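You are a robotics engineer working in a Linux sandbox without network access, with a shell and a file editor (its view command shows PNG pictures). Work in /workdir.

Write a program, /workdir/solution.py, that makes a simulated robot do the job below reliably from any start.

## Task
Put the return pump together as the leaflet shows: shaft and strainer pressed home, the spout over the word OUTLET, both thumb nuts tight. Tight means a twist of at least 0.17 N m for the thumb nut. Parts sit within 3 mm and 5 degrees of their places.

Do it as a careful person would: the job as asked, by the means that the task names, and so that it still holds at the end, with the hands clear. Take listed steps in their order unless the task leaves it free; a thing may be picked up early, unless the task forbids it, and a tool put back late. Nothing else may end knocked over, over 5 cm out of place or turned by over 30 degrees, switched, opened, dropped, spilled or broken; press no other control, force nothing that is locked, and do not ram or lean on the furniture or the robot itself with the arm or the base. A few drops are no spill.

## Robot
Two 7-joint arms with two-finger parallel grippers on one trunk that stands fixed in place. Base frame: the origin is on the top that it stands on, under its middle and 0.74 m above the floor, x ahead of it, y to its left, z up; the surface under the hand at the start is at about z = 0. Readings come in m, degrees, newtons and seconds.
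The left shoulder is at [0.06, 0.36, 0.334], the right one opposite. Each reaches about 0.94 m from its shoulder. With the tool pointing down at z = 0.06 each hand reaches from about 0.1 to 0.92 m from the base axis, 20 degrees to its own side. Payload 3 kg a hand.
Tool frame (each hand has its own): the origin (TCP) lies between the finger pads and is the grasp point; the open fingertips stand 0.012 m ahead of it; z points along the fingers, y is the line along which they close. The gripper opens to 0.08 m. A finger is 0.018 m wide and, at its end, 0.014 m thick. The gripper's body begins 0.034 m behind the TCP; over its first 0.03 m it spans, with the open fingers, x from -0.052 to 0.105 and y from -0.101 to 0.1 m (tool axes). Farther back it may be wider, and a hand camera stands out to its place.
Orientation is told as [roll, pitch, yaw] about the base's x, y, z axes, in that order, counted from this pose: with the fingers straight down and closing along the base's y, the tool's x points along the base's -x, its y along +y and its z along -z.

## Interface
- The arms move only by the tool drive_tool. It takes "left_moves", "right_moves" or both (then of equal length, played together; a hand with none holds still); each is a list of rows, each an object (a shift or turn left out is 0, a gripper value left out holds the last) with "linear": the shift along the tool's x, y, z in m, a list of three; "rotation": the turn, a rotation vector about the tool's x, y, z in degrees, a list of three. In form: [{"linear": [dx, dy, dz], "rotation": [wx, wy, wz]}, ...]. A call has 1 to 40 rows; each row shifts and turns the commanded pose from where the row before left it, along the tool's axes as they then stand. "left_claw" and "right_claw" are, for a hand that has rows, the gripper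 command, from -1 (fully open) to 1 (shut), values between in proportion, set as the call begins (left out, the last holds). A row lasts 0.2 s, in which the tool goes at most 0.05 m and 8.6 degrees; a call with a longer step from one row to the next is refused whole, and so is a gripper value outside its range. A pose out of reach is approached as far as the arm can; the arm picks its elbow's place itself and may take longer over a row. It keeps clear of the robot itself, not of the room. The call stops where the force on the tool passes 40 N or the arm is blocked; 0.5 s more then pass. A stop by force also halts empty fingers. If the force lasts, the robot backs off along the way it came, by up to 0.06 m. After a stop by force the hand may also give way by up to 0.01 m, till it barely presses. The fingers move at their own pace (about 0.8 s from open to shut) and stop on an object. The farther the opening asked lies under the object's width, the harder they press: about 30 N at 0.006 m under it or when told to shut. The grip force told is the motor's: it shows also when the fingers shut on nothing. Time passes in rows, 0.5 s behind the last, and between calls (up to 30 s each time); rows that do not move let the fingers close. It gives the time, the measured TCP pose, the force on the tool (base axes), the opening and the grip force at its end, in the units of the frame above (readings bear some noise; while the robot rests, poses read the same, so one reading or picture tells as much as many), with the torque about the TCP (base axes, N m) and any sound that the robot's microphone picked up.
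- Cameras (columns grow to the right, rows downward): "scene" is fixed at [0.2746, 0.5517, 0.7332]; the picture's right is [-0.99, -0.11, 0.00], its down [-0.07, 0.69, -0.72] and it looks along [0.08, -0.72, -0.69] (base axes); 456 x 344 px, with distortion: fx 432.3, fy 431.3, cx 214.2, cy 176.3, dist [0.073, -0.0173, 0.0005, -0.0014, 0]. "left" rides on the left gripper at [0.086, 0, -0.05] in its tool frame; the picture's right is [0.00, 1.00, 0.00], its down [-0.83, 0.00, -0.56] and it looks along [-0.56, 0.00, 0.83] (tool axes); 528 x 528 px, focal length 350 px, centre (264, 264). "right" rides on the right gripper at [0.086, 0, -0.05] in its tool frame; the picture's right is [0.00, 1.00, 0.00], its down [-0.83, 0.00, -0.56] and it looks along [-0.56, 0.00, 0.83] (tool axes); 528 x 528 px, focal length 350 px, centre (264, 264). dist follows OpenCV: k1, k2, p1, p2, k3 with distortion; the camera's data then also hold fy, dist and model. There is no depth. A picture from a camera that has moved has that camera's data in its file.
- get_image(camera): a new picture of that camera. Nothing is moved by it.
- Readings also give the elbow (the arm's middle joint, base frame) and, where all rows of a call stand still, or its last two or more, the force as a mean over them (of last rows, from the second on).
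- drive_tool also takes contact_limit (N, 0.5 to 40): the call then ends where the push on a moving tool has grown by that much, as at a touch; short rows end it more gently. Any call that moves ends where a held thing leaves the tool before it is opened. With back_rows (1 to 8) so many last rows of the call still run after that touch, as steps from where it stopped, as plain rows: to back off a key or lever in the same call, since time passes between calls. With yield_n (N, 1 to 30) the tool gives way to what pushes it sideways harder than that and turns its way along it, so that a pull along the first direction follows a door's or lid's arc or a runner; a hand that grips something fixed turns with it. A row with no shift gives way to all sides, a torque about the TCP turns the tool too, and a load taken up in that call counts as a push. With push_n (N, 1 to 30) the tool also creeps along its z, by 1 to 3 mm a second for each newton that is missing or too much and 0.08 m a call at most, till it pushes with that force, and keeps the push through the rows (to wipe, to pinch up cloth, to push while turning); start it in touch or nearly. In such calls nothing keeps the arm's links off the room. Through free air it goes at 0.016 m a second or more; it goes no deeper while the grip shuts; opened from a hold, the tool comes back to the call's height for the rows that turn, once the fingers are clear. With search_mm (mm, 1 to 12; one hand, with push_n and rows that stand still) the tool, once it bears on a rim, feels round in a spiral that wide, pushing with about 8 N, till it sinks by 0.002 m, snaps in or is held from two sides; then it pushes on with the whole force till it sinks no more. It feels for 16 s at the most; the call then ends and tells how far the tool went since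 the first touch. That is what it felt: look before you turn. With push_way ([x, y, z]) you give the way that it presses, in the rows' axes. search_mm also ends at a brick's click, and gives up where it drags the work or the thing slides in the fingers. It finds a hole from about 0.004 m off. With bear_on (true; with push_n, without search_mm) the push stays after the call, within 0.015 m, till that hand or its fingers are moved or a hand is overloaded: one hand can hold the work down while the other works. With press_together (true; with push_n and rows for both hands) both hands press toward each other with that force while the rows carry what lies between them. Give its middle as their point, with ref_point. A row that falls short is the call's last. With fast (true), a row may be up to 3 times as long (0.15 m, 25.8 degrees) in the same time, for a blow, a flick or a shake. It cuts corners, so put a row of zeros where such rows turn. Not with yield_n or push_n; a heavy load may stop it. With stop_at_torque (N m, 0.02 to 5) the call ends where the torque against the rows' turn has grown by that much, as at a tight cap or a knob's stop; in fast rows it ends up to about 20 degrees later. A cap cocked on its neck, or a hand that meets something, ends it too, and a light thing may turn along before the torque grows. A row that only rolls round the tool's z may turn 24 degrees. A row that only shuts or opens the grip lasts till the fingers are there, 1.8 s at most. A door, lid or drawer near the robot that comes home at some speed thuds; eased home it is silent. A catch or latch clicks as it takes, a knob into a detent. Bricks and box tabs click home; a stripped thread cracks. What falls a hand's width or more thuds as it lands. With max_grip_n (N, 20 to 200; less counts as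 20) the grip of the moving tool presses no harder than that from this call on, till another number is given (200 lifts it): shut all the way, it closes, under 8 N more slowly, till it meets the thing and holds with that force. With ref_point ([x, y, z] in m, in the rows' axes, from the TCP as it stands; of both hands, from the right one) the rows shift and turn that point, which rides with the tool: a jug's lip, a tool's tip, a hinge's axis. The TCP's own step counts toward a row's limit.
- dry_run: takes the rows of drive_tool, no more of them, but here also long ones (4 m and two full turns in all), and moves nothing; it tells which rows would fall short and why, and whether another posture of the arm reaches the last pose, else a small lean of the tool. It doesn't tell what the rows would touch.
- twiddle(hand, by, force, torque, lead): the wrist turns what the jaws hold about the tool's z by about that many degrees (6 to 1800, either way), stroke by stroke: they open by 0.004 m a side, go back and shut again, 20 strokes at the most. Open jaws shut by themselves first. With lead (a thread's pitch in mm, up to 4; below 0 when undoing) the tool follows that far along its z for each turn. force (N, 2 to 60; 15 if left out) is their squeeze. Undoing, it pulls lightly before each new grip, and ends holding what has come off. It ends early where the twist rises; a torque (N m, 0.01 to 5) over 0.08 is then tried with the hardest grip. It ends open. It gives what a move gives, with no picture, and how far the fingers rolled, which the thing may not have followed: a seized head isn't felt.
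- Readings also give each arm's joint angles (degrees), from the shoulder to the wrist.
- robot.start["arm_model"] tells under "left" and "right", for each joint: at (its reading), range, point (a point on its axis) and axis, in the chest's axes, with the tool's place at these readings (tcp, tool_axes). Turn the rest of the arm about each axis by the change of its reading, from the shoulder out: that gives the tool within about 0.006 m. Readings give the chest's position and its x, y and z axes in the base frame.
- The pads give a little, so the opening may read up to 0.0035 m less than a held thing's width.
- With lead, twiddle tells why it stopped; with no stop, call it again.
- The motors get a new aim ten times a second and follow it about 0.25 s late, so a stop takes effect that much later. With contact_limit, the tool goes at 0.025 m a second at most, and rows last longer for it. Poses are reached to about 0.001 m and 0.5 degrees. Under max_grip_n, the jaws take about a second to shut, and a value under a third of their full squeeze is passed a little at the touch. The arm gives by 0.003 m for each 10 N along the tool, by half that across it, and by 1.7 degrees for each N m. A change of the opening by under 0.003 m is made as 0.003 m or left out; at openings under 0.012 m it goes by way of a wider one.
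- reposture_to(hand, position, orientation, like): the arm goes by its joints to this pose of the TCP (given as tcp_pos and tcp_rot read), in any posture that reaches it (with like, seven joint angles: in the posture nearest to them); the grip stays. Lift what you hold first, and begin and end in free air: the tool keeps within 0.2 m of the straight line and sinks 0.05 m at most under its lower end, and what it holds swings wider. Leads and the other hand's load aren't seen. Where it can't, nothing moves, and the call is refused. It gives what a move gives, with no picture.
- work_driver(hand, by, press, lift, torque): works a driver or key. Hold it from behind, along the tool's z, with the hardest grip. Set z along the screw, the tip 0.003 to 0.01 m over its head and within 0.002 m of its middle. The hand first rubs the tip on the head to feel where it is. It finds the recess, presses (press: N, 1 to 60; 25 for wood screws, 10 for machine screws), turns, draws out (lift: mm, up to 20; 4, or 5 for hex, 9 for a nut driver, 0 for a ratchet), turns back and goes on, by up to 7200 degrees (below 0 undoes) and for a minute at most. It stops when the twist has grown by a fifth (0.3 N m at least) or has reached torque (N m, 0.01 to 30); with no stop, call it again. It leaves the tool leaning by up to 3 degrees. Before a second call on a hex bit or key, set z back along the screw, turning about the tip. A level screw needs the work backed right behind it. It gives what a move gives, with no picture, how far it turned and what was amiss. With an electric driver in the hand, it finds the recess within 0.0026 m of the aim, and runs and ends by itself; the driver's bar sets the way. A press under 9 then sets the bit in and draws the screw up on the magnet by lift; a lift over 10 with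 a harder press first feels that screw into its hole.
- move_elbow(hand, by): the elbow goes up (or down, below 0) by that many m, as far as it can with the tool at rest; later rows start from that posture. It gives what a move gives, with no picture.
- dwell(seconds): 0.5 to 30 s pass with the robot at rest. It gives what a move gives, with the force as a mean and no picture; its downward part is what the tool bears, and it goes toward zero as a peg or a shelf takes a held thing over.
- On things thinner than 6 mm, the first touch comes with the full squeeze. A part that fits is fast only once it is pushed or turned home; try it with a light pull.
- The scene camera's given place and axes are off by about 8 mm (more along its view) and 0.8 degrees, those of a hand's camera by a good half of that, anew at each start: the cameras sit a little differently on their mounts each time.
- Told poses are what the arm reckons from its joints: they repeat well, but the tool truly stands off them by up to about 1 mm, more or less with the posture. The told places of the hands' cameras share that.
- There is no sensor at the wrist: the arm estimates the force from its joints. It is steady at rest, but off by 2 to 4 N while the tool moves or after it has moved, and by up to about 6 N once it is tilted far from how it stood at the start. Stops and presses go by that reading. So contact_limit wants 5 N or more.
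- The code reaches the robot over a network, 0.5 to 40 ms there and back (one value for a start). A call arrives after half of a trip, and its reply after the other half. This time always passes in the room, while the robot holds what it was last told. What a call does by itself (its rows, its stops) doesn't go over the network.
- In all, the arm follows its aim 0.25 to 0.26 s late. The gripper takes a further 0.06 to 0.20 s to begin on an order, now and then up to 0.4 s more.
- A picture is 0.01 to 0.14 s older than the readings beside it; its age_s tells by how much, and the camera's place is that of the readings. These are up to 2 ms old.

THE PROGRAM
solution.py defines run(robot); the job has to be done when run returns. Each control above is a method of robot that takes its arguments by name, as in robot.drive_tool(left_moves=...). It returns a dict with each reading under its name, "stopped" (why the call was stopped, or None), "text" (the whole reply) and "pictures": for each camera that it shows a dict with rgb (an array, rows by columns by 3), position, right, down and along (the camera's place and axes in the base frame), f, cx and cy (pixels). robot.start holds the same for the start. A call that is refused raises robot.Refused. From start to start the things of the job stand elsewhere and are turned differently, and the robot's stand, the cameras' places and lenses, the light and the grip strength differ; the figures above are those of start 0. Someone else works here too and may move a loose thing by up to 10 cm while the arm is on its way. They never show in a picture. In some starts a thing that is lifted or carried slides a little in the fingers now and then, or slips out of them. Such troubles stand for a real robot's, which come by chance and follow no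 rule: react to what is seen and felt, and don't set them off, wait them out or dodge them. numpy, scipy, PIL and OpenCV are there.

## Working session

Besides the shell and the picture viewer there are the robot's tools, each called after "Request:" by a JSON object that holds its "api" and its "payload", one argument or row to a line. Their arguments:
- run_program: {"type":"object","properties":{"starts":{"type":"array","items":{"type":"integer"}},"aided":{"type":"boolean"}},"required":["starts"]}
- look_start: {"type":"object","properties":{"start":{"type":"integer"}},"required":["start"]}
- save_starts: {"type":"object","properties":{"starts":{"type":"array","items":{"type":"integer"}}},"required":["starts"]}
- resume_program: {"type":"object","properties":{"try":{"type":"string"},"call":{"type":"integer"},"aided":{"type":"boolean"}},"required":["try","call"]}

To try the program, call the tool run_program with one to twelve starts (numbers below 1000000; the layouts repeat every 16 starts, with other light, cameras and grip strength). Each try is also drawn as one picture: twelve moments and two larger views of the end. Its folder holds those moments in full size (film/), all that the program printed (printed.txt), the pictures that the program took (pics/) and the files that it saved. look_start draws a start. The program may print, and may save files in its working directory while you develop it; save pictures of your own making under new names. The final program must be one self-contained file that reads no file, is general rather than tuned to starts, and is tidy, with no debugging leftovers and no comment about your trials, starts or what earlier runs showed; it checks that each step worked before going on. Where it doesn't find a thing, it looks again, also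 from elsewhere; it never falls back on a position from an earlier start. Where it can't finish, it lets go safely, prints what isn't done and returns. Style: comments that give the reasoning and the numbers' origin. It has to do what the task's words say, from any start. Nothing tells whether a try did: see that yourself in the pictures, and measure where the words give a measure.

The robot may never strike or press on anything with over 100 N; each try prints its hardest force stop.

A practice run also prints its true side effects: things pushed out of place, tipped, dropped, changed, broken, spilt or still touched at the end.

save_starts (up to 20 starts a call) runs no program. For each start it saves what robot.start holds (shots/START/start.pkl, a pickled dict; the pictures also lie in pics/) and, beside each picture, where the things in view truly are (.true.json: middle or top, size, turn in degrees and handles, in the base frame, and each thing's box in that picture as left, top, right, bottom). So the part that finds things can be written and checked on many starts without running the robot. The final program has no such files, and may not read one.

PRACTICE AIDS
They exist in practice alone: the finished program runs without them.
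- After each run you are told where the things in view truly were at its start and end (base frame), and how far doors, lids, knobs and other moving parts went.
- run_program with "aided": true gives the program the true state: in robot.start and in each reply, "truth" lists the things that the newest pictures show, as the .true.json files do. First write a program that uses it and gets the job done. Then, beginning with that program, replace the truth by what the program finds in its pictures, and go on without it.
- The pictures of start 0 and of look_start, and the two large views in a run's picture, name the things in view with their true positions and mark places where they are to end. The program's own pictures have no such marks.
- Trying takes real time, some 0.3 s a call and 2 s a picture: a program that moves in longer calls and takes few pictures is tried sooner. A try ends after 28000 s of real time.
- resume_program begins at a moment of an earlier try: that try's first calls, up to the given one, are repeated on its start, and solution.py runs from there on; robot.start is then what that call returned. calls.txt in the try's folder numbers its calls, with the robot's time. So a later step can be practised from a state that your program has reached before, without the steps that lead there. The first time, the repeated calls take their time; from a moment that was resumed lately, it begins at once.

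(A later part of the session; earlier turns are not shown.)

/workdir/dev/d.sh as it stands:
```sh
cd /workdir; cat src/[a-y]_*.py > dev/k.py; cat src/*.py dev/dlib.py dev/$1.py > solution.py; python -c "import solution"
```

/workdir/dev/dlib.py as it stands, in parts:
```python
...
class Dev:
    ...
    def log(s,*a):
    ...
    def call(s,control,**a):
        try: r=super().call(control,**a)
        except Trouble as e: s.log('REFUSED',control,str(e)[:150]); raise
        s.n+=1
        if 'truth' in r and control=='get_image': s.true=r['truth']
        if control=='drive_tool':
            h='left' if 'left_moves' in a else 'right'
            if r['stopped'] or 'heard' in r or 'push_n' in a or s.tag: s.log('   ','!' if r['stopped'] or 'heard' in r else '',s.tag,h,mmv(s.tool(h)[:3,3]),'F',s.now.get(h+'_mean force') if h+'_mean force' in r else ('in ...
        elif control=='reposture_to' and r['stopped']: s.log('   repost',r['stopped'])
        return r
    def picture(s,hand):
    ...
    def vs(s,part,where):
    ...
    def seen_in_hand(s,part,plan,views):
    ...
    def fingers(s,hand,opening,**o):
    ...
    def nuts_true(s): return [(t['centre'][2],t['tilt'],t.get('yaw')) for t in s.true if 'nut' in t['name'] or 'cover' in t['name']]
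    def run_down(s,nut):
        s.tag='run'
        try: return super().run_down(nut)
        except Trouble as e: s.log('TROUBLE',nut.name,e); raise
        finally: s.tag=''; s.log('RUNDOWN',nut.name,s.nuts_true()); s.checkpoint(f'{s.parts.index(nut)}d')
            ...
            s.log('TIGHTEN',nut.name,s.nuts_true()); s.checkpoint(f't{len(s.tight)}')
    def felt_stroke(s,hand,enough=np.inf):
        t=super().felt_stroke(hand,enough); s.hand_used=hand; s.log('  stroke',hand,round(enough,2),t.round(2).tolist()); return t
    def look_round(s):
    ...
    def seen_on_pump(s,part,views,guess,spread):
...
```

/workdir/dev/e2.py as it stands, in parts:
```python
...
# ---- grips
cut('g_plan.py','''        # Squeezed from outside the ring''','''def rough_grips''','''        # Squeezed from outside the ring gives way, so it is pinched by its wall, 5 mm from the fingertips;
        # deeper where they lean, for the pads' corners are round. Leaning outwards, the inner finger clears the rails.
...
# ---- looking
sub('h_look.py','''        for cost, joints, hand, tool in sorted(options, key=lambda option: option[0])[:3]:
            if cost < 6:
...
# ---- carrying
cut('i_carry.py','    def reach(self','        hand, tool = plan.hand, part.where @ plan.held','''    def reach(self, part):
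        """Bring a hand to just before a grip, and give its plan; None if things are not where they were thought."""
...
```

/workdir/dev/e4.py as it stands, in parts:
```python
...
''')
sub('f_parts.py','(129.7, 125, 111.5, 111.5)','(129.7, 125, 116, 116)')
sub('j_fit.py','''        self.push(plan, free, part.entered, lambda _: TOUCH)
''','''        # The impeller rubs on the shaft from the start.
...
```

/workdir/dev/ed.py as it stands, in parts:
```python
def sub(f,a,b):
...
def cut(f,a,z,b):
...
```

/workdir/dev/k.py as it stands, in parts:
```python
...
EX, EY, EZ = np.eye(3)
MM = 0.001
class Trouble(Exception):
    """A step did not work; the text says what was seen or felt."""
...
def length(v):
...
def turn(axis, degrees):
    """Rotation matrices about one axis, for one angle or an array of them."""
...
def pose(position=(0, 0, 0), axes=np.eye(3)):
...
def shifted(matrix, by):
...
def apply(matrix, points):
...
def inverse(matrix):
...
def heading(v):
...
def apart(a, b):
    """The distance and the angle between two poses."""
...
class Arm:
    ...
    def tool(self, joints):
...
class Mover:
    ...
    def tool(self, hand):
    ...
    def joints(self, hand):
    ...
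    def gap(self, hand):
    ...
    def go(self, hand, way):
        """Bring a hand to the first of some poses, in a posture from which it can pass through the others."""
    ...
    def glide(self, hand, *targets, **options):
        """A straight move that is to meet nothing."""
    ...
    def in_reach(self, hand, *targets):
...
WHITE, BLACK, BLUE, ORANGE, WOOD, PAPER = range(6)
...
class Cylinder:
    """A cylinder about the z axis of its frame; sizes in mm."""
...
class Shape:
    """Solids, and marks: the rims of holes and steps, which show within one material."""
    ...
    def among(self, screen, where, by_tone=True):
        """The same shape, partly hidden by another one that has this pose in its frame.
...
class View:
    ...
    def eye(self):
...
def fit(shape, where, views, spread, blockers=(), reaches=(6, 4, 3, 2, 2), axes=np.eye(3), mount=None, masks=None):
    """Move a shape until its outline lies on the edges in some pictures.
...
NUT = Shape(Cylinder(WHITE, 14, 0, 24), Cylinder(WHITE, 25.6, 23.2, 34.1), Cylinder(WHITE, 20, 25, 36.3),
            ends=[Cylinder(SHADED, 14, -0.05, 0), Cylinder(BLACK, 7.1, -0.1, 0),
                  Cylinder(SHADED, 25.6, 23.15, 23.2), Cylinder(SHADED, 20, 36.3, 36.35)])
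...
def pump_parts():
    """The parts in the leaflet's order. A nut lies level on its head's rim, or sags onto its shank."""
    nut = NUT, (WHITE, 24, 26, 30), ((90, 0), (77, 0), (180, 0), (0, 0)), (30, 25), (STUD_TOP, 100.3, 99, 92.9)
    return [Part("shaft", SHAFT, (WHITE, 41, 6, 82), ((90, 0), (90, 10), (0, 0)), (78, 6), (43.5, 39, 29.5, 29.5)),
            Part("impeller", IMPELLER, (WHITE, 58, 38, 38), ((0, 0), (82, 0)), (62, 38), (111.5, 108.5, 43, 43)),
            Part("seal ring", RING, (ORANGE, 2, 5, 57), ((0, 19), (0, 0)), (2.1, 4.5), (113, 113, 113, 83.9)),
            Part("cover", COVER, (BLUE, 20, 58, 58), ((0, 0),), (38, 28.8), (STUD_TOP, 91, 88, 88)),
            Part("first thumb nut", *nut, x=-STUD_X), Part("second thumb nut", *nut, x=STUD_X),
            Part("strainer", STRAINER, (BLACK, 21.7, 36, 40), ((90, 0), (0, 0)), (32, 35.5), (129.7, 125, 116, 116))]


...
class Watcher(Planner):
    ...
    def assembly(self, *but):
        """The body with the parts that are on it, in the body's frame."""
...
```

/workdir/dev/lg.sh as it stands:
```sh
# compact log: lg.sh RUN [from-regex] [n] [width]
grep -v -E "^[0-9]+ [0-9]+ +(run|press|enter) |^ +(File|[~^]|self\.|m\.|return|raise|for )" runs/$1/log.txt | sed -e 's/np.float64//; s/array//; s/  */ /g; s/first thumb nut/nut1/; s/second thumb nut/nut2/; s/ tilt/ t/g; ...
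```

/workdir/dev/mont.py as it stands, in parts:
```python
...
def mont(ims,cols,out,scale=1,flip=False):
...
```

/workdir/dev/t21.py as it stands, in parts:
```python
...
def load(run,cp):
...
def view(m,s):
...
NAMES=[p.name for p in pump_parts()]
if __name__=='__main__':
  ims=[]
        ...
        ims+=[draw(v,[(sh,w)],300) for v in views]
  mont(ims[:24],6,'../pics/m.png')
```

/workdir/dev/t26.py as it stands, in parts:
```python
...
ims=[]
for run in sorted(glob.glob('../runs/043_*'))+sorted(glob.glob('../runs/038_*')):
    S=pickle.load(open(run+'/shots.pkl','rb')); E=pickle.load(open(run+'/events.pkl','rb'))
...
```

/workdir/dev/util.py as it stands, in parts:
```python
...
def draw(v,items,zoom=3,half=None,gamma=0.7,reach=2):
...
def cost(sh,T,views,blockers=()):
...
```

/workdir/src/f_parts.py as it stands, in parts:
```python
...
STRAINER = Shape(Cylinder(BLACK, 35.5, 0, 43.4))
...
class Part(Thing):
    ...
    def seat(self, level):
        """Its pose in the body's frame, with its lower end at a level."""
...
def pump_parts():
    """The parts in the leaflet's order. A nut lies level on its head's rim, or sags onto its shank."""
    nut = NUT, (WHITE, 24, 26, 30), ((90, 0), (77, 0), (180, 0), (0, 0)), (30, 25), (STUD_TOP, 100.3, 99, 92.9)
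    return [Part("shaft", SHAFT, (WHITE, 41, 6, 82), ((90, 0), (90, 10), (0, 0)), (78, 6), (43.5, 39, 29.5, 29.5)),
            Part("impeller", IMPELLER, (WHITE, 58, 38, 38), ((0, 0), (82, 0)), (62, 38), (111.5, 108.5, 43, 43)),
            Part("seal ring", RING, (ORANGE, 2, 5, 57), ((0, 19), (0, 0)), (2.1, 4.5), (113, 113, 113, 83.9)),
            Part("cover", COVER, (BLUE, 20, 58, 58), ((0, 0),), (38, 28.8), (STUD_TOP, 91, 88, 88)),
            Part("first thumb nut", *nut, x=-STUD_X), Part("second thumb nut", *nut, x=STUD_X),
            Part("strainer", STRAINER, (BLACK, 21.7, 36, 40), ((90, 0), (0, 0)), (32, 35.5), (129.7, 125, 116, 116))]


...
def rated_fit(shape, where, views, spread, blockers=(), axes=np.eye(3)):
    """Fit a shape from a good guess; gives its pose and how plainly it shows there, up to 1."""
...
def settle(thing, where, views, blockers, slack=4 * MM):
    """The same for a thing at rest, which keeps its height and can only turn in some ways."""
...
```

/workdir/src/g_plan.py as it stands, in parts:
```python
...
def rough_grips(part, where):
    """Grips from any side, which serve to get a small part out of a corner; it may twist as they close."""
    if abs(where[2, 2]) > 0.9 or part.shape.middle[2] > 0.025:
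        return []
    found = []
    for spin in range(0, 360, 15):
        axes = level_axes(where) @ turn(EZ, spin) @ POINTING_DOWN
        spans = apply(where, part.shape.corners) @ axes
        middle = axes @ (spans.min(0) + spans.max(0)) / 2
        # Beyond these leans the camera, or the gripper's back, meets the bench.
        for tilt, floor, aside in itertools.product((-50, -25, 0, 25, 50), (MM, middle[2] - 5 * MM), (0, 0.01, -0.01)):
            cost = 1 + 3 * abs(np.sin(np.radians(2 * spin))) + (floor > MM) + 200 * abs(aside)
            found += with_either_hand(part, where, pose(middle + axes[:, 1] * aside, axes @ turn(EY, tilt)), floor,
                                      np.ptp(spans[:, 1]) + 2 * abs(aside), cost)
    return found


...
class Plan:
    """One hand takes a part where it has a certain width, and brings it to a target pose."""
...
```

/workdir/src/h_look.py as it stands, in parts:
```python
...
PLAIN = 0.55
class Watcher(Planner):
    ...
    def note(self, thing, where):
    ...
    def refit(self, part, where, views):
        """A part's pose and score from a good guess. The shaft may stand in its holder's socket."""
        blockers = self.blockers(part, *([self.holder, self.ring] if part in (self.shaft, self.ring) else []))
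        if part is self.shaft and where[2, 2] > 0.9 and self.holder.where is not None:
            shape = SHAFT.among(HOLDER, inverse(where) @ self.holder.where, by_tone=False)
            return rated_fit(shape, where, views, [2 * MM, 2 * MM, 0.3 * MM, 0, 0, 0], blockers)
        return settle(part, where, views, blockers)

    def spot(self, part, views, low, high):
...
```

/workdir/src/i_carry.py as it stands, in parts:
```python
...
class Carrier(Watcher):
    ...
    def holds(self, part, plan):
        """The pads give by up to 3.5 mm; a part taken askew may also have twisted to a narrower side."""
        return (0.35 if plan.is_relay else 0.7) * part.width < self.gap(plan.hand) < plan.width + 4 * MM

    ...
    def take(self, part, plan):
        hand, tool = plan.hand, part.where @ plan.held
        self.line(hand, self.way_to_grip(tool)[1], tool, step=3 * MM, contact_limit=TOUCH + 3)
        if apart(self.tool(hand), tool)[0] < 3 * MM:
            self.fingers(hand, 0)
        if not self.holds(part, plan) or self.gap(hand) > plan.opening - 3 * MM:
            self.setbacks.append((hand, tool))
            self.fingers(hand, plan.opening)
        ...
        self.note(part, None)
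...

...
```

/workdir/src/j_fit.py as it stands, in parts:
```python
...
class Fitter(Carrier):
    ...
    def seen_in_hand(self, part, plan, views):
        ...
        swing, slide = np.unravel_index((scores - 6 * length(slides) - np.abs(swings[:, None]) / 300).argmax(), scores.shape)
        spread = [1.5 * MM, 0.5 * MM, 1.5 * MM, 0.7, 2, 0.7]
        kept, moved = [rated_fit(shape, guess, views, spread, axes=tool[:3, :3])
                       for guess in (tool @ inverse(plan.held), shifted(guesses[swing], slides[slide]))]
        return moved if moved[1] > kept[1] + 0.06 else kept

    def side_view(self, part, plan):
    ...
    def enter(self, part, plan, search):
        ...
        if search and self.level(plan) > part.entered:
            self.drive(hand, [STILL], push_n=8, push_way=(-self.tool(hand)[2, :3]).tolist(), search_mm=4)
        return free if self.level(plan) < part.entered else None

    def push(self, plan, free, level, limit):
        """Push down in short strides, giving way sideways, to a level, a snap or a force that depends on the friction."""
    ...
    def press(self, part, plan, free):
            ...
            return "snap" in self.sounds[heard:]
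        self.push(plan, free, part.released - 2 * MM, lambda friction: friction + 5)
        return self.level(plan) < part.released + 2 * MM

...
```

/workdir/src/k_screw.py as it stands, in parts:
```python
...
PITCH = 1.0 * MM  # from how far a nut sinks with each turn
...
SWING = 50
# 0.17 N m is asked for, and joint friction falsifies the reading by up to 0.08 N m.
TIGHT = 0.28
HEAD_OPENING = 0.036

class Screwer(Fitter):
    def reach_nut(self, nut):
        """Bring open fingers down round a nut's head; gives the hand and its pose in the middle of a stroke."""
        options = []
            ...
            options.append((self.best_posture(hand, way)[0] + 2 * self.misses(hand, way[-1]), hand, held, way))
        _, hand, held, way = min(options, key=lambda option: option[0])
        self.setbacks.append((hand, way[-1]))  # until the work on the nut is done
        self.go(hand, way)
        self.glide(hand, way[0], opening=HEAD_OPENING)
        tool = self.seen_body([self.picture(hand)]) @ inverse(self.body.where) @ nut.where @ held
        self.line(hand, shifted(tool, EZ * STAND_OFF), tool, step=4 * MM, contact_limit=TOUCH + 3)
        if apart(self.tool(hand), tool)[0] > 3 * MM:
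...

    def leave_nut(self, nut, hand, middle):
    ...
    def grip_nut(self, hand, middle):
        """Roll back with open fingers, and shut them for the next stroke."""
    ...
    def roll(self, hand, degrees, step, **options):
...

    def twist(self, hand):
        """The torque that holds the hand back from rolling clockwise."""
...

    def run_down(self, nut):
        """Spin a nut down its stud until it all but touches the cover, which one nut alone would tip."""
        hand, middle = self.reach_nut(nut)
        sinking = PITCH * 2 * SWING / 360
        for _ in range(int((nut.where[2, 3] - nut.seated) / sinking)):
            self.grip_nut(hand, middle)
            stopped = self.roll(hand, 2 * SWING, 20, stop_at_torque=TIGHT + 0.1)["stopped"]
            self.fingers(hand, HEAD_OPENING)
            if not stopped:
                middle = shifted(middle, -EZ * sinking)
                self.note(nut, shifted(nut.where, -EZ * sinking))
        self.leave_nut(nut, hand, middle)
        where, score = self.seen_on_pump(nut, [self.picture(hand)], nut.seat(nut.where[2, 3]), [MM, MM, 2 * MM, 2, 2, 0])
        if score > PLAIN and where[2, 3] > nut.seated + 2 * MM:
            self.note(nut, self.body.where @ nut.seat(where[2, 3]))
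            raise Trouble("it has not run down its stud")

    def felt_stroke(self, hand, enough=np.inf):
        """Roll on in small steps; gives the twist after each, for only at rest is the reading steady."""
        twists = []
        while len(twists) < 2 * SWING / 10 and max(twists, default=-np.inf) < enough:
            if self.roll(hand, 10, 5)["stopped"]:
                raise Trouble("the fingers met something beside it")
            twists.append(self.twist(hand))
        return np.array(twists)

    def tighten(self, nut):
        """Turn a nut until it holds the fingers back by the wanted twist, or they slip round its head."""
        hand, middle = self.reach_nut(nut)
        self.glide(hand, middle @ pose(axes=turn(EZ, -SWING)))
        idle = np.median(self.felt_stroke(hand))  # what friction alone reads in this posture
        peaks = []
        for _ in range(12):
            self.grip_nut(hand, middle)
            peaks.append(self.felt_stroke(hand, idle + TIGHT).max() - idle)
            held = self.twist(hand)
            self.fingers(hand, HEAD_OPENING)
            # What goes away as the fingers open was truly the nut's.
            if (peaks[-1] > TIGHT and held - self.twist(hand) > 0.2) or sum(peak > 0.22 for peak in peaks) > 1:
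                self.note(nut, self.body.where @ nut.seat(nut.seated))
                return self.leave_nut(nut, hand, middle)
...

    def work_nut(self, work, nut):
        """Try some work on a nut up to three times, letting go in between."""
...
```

```bash
cd /workdir
cd dev; python - <<'E'
from ed import *
# cover: spin in the hand and on the bench
sub('j_fit.py','''        spread = [1.5 * MM, 0.5 * MM, 1.5 * MM, 0.7, 2, 0.7]
        kept, moved = [rated_fit(shape, guess, views, spread, axes=tool[:3, :3])
                       for guess in (tool @ inverse(plan.held), shifted(guesses[swing], slides[slide]))]
        return moved if moved[1] > kept[1] + 0.06 else kept
''','''        guesses = [tool @ inverse(plan.held), shifted(guesses[swing], slides[slide])]
        spread = [1.5 * MM, 0.5 * MM, 1.5 * MM, 0.7, 2, 0.7]
        if not part.is_round:
            # The cover is held by its round intake, which may also roll between the pads.
            guesses += [guess @ pose(axes=turn(EZ, spin)) for guess in guesses for spin in (-10, -5, 5, 10)]
            spread[3] = spread[5] = 2
        kept, *others = [rated_fit(shape, guess, views, spread, axes=tool[:3, :3]) for guess in guesses]
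        moved = max(others, key=lambda pair: pair[1])
        return moved if moved[1] > kept[1] + 0.06 else kept
''')
sub('h_look.py','''        return settle(part, where, views, blockers)
''','''        fits = [settle(part, where, views, blockers)]
        if not part.is_round and fits[0][1] < 0.8:
            fits += [settle(part, where @ pose(axes=turn(EZ, yaw)), views, blockers) for yaw in (-12, -6, 6, 12)]
        return max(fits, key=lambda pair: pair[1])
''')
sub('j_fit.py','search_mm=4','search_mm=3')
# impeller level
sub('f_parts.py','(111.5, 108.5, 43, 43)','(111.5, 108.5, 42.8, 42.3)')
sub('j_fit.py','''        self.push(plan, free, part.released - 2 * MM, lambda friction: friction + 5)
''','''        # The impeller stops just short of the floor of its well: forced against that, it unseats the shaft.
        self.push(plan, free, part.released - 2 * MM * (part is not self.impeller), lambda friction: friction + 5)
''')
# holds
sub('i_carry.py','''        return (0.35 if plan.is_relay''','''        if self.now[plan.hand + "_grasp_force"] < 10:
            self.fingers(plan.hand, 0)  # a stop by force halts empty fingers where they are
        return (0.35 if plan.is_relay''')
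sub('i_carry.py','''        if apart(self.tool(hand), tool)[0] < 3 * MM:
            self.fingers(hand, 0)
        if not self.holds(part, plan) or self.gap(hand) > plan.opening - 3 * MM:
''','''        arrived = apart(self.tool(hand), tool)[0] < 3 * MM
        if arrived:
            self.fingers(hand, 0)
        if not arrived or not self.holds(part, plan) or self.gap(hand) > plan.opening - 3 * MM:
''')
# nuts
cut('k_screw.py','''        _, hand, held, way = min''','''        self.glide(hand, way[0], opening=HEAD''','''        _, hand, held, way = min(options, key=lambda option: option[0])
        self.setbacks.append((hand, way[-1]))  # until the work on the nut is done
        self.go(hand, way)
        if not self.in_reach(hand, way[0], way[-1], *way[1:]):
            raise Trouble("the arm cannot roll there")
''')
cut('k_screw.py','''    def run_down''','''    def work_nut''','''    def run_down(self, nut):
        """Spin a nut down its stud to just above the cover, which one nut alone would tip on its seal."""
        hand, middle = self.reach_nut(nut)
        level, sinking = (inverse(self.body.where) @ nut.where)[2, 3], PITCH * 2 * SWING / 360
        for _ in range(round((level - nut.seated - 0.6 * MM) / sinking)):
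            self.grip_nut(hand, middle)
            # A free nut stays well under this torque, even with the errors of a reading in motion.
            stopped = self.roll(hand, 2 * SWING, 20, stop_at_torque=0.4)["stopped"]
            self.fingers(hand, HEAD_OPENING)
            if not stopped:
                level, middle = level - sinking, shifted(middle, -EZ * sinking)
                self.note(nut, self.body.where @ nut.seat(level))
        self.leave_nut(nut, hand, middle)
        where, score = self.seen_on_pump(nut, [self.picture(hand)], nut.seat(level), [MM, MM, 2 * MM, 2, 2, 0])
        if score > PLAIN and where[2, 3] > nut.seated + 2.5 * MM:
            self.note(nut, self.body.where @ nut.seat(where[2, 3]))
            raise Trouble("it has not run down its stud")

    def felt_stroke(self, hand):
        """Roll through a stroke in small steps, and give the twist after each."""
        twists = []
        for _ in range(2 * SWING // 10):
            if self.roll(hand, 10, 5)["stopped"]:
                raise Trouble("the fingers met something beside it")
            twists.append(-self.tool(hand)[:3, 2] @ self.now[hand + "_torque"])
        return np.sort(twists)

    def tighten(self, nut):
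        """Turn a nut finger tight: until the pads slip round its head, which limits the twist to about 0.4 N m."""
        hand, middle = self.reach_nut(nut)
        self.glide(hand, middle @ pose(axes=turn(EZ, -SWING)))
        idle = np.median(self.felt_stroke(hand))  # what joint friction alone reads in this posture
        hard_strokes = 0
        for _ in range(9):
            self.grip_nut(hand, middle)
            # Single readings scatter by 0.1 N m, so the three highest of a stroke count, and in two strokes.
            hard_strokes += self.felt_stroke(hand)[-3:].mean() - idle > TIGHT + 0.05
            self.fingers(hand, HEAD_OPENING)
            if hard_strokes == 2:
                self.note(nut, self.body.where @ nut.seat(nut.seated))
                return self.leave_nut(nut, hand, middle)
        raise Trouble("it does not come tight")

''')
cut('k_screw.py','''    def twist(self''','''    def run_down''','')
sub('k_screw.py','''# 0.17 N m is asked for, and joint friction falsifies the reading by up to 0.08 N m.
TIGHT = 0.28
''','''TIGHT = 0.17  # N m, as the task asks
''')
sub('g_plan.py','''        middle = axes @ (spans.min(0) + spans.max(0)) / 2
''','''        middle = axes @ (spans.min(0) + spans.max(0)) / 2
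        if part.shape is STRAINER and abs(axes[:, 1] @ where[:3, 2]) > 0.6:
            continue  # a finger would go into its open end, and carry it off
''')
s=open('dlib.py').read()
s=s.replace("def felt_stroke(s,hand,enough=np.inf):","def felt_stroke(s,hand):").replace("super().felt_stroke(hand,enough)","super().felt_stroke(hand)").replace("hand,round(enough,2),t.round(2).tolist())","hand,'med',np.median(t).round(2),'top',t[-3:].round(2))")
s=s.replace("        elif control=='reposture_to'","            if 'out of reach' in r['text']: s.log('   ! OOR',s.joints(h),[l[:200] for l in r['text'].split('\\n') if 'reach' in l])\n        elif control=='reposture_to'")
open('dlib.py','w').write(s)
E
cd ..; sh dev/d.sh x5; cd dev; cat > t27.py <<'E'
from t21 import *
run='../runs/043_start2'
S=pickle.load(open(run+'/shots.pkl','rb')); E=pickle.load(open(run+'/events.pkl','rb')); last=0
for e in E:
    if e[2]!='inhand' or e[3]!='cover' or e[1]==last or e[6]>1: continue
    n,ns,_,name,prior,w,nv,pump=e[:8]; last=ns
    m=load(run,'2'); part=m.cover; m.pump=pump; views=[view(m,S[ns-1])]; hand=S[ns-1][0]
    plan=Plan(0,hand,inverse(prior)@m.tool(hand)); w,sc=m.seen_in_hand(part,plan,views)
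    t=[t for t in S[ns-1][2]['truth'] if 'cover' in t['name']][0]
    print(ns,round(sc,2),round(heading(w[:3,0]),1),t['yaw'],vs(S[ns-1],part,w))
E
python t27.py | awk 'NR%2'
```

```text
34 0.72 -93.2 -93.0 err [-0.2 -1.3 -0.6] tilt 1.2/2
36 0.6 -91.8 -93.0 err [-0.8 -0.3  1. ] tilt 0.8/2
38 0.81 -94.3 -94.0 err [-0.9 -0.6 -0.7] tilt 0.2/0
40 0.8 -94.9 -95.0 err [-0.1 -0.5 -0.4] tilt 2.3/2
42 0.76 -95.6 -96.0 err [-0.4 -0.3 -0.5] tilt 0.3/0
48 0.82 -98.0 -98.0 err [-0.4 -1.  -0.6] tilt 0.3/0
52 0.81 -96.6 -96.0 err [ 0.  -0.4 -0.4] tilt 3.0/3
56 0.83 -96.3 -96.0 err [-1.  -0.9 -1.5] tilt 0.2/0
```

```bash
cd /workdir; sh dev/lg.sh 043_start11 "CHECKPOINT 4d" 26 150 | grep -v "refit\|shut"; echo; grep -B3 -A1 "TROUBLE.*\(second\|strainer\)" runs/043_start4/log.txt | sed 's/np.float64//; s/array//; s/  */ /g' | cut -c1-170
```

```text
468 769 CHECKPOINT 4d cpu 87
468 769 PLAN nut2 [ 264.4 -284.7 12.8] ((5.2), 'left', 'tilt', 88, 'camera down', 'w', 34, 'relay', ([ 236. , -330. , 12.8]))
481 793 TAKE gap 0.0257
497 810 PLAN nut2 [ 251.1 -333.6 12.8] ((3.8), 'left', 'tilt', 60, 'camera down', 'w', 25, '', ([ 291.2, -165.4, 99.1]))
511 831 TAKE gap 0.0232
527 848 inhand 1 0.7 est [ 291.2 -162.5 132.8] t 0.3 | err [-0.2 -2.5 -1.8] t 1 z [0.113, 0.15] moved(tool) [-2.6 -0.1 2. ] [ 0.1 0.3 -0.1] pump [-0.5
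531 854 ! enter left [ 290.6 -171.4 132.6] F ('inst', [-2.3, 1.7, 0.9]) T 0.08 gap 0.0232 stopped in row 5 (left hand): the force on the tool changed 
535 859 ENTER False level 102.9 off [0.2 0.4]
537 860 inhand 1 0.69 est [ 290.3 -166.1 131.9] t 0.2 | err [-0.3 -1.9 -0.9] t 1 z [0.112, 0.149] moved(tool) [ 0.5 0. -0.4] [-0. 0. 0.] pump [-0.4 -0
537 860 inhand 1 0.69 est [ 290.3 -166.1 131.9] t 0.2 | err [-0.3 -1.9 -0.9] t 1 z [0.112, 0.149] moved(tool) [ 0.5 0. -0.4] [-0. 0. 0.] pump [-0.4 -0
541 896 ! enter left [ 290.2 -170.8 132.4] F ('inst', [-0.5, 1.0, 1.3]) T 0.19 gap 0.0232 stopped in row 5 (left hand): the force on the tool changed 
545 901 ENTER False level 102.3 off [-0.3 0.5]
547 903 inhand 1 0.69 est [ 289.8 -165.8 132.1] t 0.3 | err [ 0.2 -2.2 -1.1] t 1 z [0.112, 0.149] moved(tool) [ 0. 0.2 -0.2] [-0. -0.1 0.1] pump [-0.6
547 903 inhand 1 0.69 est [ 289.8 -165.8 132.1] t 0.3 | err [ 0.2 -2.2 -1.1] t 1 z [0.112, 0.149] moved(tool) [ 0. 0.2 -0.2] [-0. -0.1 0.1] pump [-0.6
551 938 ! enter left [ 290.5 -170.1 131.8] F ('inst', [-2.7, 1.1, 1.8]) T 0.04 gap 0.0232 stopped in row 4 (left hand): the force on the tool changed 
558 951 ! enter left [ 290.1 -169.3 129.7] F [-2.33, 1.26, 9.96] T 0.01 gap 0.0232 stopped in row 1 (left hand): it sank and bears again, or is held f
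558 951 ENTER False level 101.0 off [-0.5 1.4]
559 952 TROUBLE nut2 it does not go onto its seat ['mount']

600 980 refit second thumb nut 0.85 est [ 202.5 -212.1 11.4] tilt 85.5 | true-est [0.5 1.1 1.6] tilt 90 z [0.0, 0.025] shot 66
603 981 refit second thumb nut 0.73 est [ 202.6 -211.6 11.4] tilt 87.7 | true-est [0.4 0.6 1.6] tilt 90 z [0.0, 0.025] shot 67
605 987 TAKE gap 0.0755
605 987 TROUBLE second thumb nut the fingers did not get hold of it ['take', 'take']
607 989 PLAN second thumb nut [ 202.6 -211.6 11.4] ((6.7), 'left', 'tilt', 88, 'camera down', 'w', 37, 'relay', ([ 464. , -300. , 12.8]))
--
852 1346 refit strainer 0.94 est [ 349.4 -423.6 17.7] tilt 89.4 | true-est [ 0.6 -0.4 0.3] tilt 90 z [0.0, 0.036] shot 84
854 1352 shut right 0.035 [ 359.5 -421.7 18. ]
857 1355 TAKE gap 0.035
866 1367 TROUBLE strainer the right arm did not arrive: None ['mount', 'carry', 'go', 'travel', 'leg']
876 1376 inhand 1 0.82 est [ 287.8 -119.7 164.5] tilt 0.3 | true-est [ 1.2 -0.3 0.5] tilt 1 z [0.143, 0.187] moved(tool) [-1.6 0.2 1.6] [-0.1 0.1 0.1] pump [-0.4 -0.6 0. 
```

```bash
cd /workdir/dev; cat > t28.py <<'E'
from t21 import *
from multiprocessing import Pool
import k
def one(run):
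    S=pickle.load(open(run+'/shots.pkl','rb')); E=pickle.load(open(run+'/events.pkl','rb')); out=[]; lastn=-99; lastname=None
    for e in E:
        if e[2]=='refit': lastname=None
        if e[2]!='inhand' or e[6]>1 or e[3]==lastname or e[3] in('shaft','seal ring'): continue
        n,ns,_,name,prior,w,nv,pump=e[:8]; lastname=name; kk=NAMES.index(name)
        m=load(run,str(kk-1)); part=m.parts[kk]; m.pump=pump; views=[view(m,S[ns-1])]; hand=S[ns-1][0]
        plan=Plan(0,hand,inverse(prior)@m.tool(hand)); w,sc=m.seen_in_hand(part,plan,views)
        T=[t for t in S[ns-1][2]['truth'] if name.split()[-1] in t['name']]
        if not T: continue
        R=m.tool(hand)[:3,:3]@turn(EY,-34.3); er=[]
        for x in (prior,w):
            c=apply(x,part.shape.middle); t=min(T,key=lambda t:length(c-t['centre'])); er.append((t['centre']-c)@R*1000)
        if length(er[0])<20: out.append((run[-9:],name[:6],sc,*er))
    return out
if __name__=='__main__':
    res=sum(Pool(8).map(one,sorted(glob.glob('../runs/043_*'))+sorted(glob.glob('../runs/038_*'))),[])
    for name in ('impell','cover','first ','second','strain'):
        a=np.array([r[3] for r in res if r[1]==name]); b=np.array([r[4] for r in res if r[1]==name])
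        print(name,len(a),'prior mean',a.mean(0).round(1),'sd',a.std(0).round(1),'fit mean',b.mean(0).round(1),'sd',b.std(0).round(1))
    for r in res:
        if length(r[3])>2 or length(r[4])>1.8: print(r[0],r[1],round(r[2],2),r[3].round(1),r[4].round(1))
E
nproc; python t28.py
```

```text
2
impell 13 prior mean [ 0.6 -0.  -0.3] sd [0.9 0.5 1. ] fit mean [0.6 0.  0.2] sd [0.6 0.7 0.7]
cover 11 prior mean [ 0.1 -0.2  0.1] sd [0.9 0.4 0.8] fit mean [-0.1  0.1  0.1] sd [0.6 0.6 0.7]
first  10 prior mean [ 0.2 -0.1  1.1] sd [1.9 0.5 1.5] fit mean [-0.  -0.1 -1.3] sd [2.5 0.5 4.2]
second 9 prior mean [0.2 0.1 0.7] sd [0.7 0.3 0.2] fit mean [ 0.7 -0.  -0.4] sd [1.4 0.3 2.3]
strain 7 prior mean [ 0.3 -0.  -0.1] sd [0.7 0.4 0.9] fit mean [-0.1 -0.  -0.9] sd [0.3 0.3 0.4]
43_start0 first  0.86 [ 0.6 -0.2  1.8] [  6.7  -0.2 -10.5]
3_start11 second 0.7 [0.6 0.1 0.6] [ 1.6  0.2 -2.7]
3_start12 impell 0.73 [ 1.4  0.2 -2.1] [ 0.7  0.9 -0.7]
3_start12 second 0.86 [-0.4  0.3  0.5] [ 4.2 -0.2 -6.2]
43_start2 cover 0.72 [ 1.5 -0.1  1.4] [-0.3  1.3  0.6]
43_start2 cover 0.82 [-0.9 -1.2  0.9] [1.  1.  1.2]
43_start2 first  0.37 [ 5.1 -0.1  4.8] [-3.6 -0.1  4.1]
43_start4 first  0.63 [-2.4 -1.1  1.8] [-1.5 -0.2  1. ]
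8_start13 impell 0.66 [ 1.9  0.6 -1.4] [1.3 1.3 0.7]
38_start3 impell 0.74 [ 2.1  0.3 -0.6] [ 1.  -0.1  0.5]
38_start5 first  0.67 [-0.2  0.2  1.8] [-0.6  0.7 -7.7]
38_start9 impell 0.79 [ 1.1 -1.4  0.3] [ 1.2 -1.1  0.8]
```

```bash
cd /workdir/dev; cat > t29.py <<'E'
from t21 import *
import k
ims=[]
for run,nm in (('043_start0','first'),('043_start12','second'),('038_start5','first'),('043_start11','second')):
    run='../runs/'+run
    S=pickle.load(open(run+'/shots.pkl','rb')); E=pickle.load(open(run+'/events.pkl','rb')); lastname=None
    for e in E:
        if e[2]=='refit': lastname=None
        if e[2]!='inhand' or e[6]>1 or e[3]==lastname or not e[3].startswith(nm): continue
        n,ns,_,name,prior,w0,nv,pump=e[:8]; lastname=name; kk=NAMES.index(name)
        m=load(run,str(kk-1)); part=m.parts[kk]; m.pump=pump; views=[view(m,S[ns-1])]; hand=S[ns-1][0]
        plan=Plan(0,hand,inverse(prior)@m.tool(hand)); log=[]; orig=k.rated_fit
        k.rated_fit=lambda *a,**kw:(log.append(orig(*a,**kw)),log[-1])[1]
        w,sc=m.seen_in_hand(part,plan,views); k.rated_fit=orig
        print(run[-9:],[(round(s,2),vs(S[ns-1],part,x)) for x,s in log],'online',vs(S[ns-1],part,w0))
        for x,s in log: ims.append(draw(views[0],[(part.shape.among(m.assembly(),inverse(x)@pump,False),x)],300,half=85))
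mont(ims[:8],4,'../pics/m.png')
E
python t29.py
```

```text
43_start0 [(np.float64(0.53), 'err [ 0.2 -0.5 -0.3] tilt 0.3/2'), (np.float64(0.86), 'err [ 0.1 -1.4 12.4] tilt 7.1/2')] online err [ 0.1 -1.4 12.4] tilt 7.1/2
3_start12 [(np.float64(0.51), 'err [ 0.2 -0.5  0.6] tilt 0.0/2'), (np.float64(0.86), 'err [-0.2  1.   7.4] tilt 10.5/2')] online err [-0.2  1.   7.4] tilt 10.5/2
38_start5 [(np.float64(0.36), 'err [-0.2  0.  -1.6] tilt 0.2/2'), (np.float64(0.67), 'err [-0.6  3.9  6.7] tilt 8.5/2')] online err [-0.8 -0.3  8.2] tilt 8.7/2
3_start11 [(np.float64(0.63), 'err [-0.3 -0.8 -0.7] tilt 0.4/1'), (np.float64(0.7), 'err [-0.2 -2.5 -1.8] tilt 0.3/1')] online err [-0.2 -2.5 -1.8] tilt 0.3/1
```

View /workdir/pics/m.png

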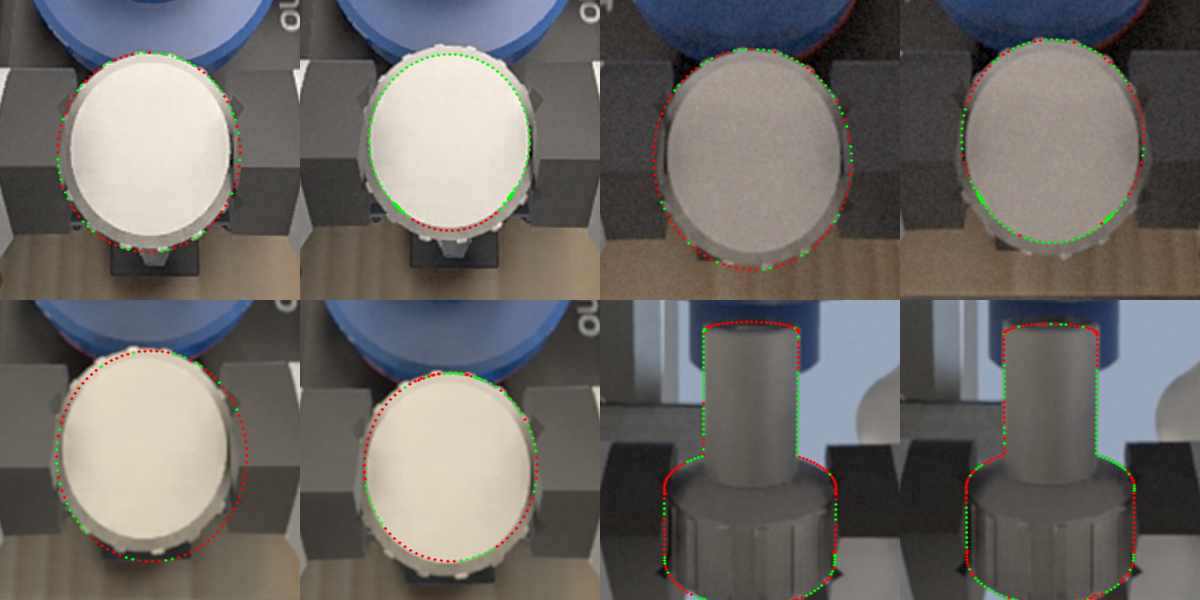

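```bash
cd /workdir/dev; cat > t30.py <<'E'
from t21 import *
data=[]
for run in sorted(glob.glob('../runs/043_*'))+sorted(glob.glob('../runs/038_*')):
    S=pickle.load(open(run+'/shots.pkl','rb')); E=pickle.load(open(run+'/events.pkl','rb')); lastname=None
    for e in E:
        if e[2]=='refit': lastname=None
        if e[2]!='inhand' or e[6]>1 or e[3]==lastname or 'nut' not in e[3]: continue
        n,ns,_,name,prior,w0,nv,pump=e[:8]; lastname=name; kk=NAMES.index(name)
        m=load(run,str(kk-1)); v=view(m,S[ns-1]); c=apply(prior,NUT.middle)
        T=[t for t in S[ns-1][2]['truth'] if 'nut' in t['name']]; t=min(T,key=lambda t:length(c-t['centre']))
        if length(c-t['centre'])>2.2*MM: continue
        data.append((v,shifted(prior,(t['centre']-c)*0.6)))
print(len(data))
def make(p): 
    s=Shape(Cylinder(WHITE,p['sh'],0,25),Cylinder(WHITE,p['hd'],p['z0'],p['z1']),Cylinder(WHITE,p['top'],25,p['z2']),marks=[(p['top'],(0,0,p['z2']))]); s.by_tone=False; return s
p=dict(sh=13.5,hd=24.8,z0=23.6,z1=34.1,top=22.1,z2=36.3)
for r in range(3):
    P=[fit(make(p),T,[v],[.0008,.0008,.0003,.5,.5,.5],reaches=(4,3,2),axes=v.eye[:3,:3])[0] for v,T in data]
    for k in p:
        d=np.array([-2,-1,0,1,2])*0.2; c=[np.mean([cost(make({**p,k:p[k]+x}),T,[v]) for (v,_),T in zip(data,P)]) for x in d]
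        a=np.polyfit(d,c,2); p[k]=round(float(p[k]+(np.clip(-a[1]/2/a[0],d[0],d[-1]) if a[0]>0 else d[np.argmin(c)])),2)
    print(p,round(min(c),3))
mont([draw(v,[(make(p),T)],240,half=95) for (v,_),T in zip(data,P)][:10],5,'../pics/m.png')
E
python t30.py
```

```text
17
{'sh': 13.65, 'hd': 24.87, 'z0': 24.0, 'z1': 34.5, 'top': 21.94, 'z2': 36.28} -0.375
{'sh': 13.76, 'hd': 24.94, 'z0': 24.0, 'z1': 34.77, 'top': 21.8, 'z2': 36.26} -0.41
{'sh': 13.79, 'hd': 24.85, 'z0': 23.96, 'z1': 34.75, 'top': 21.75, 'z2': 36.24} -0.42
```

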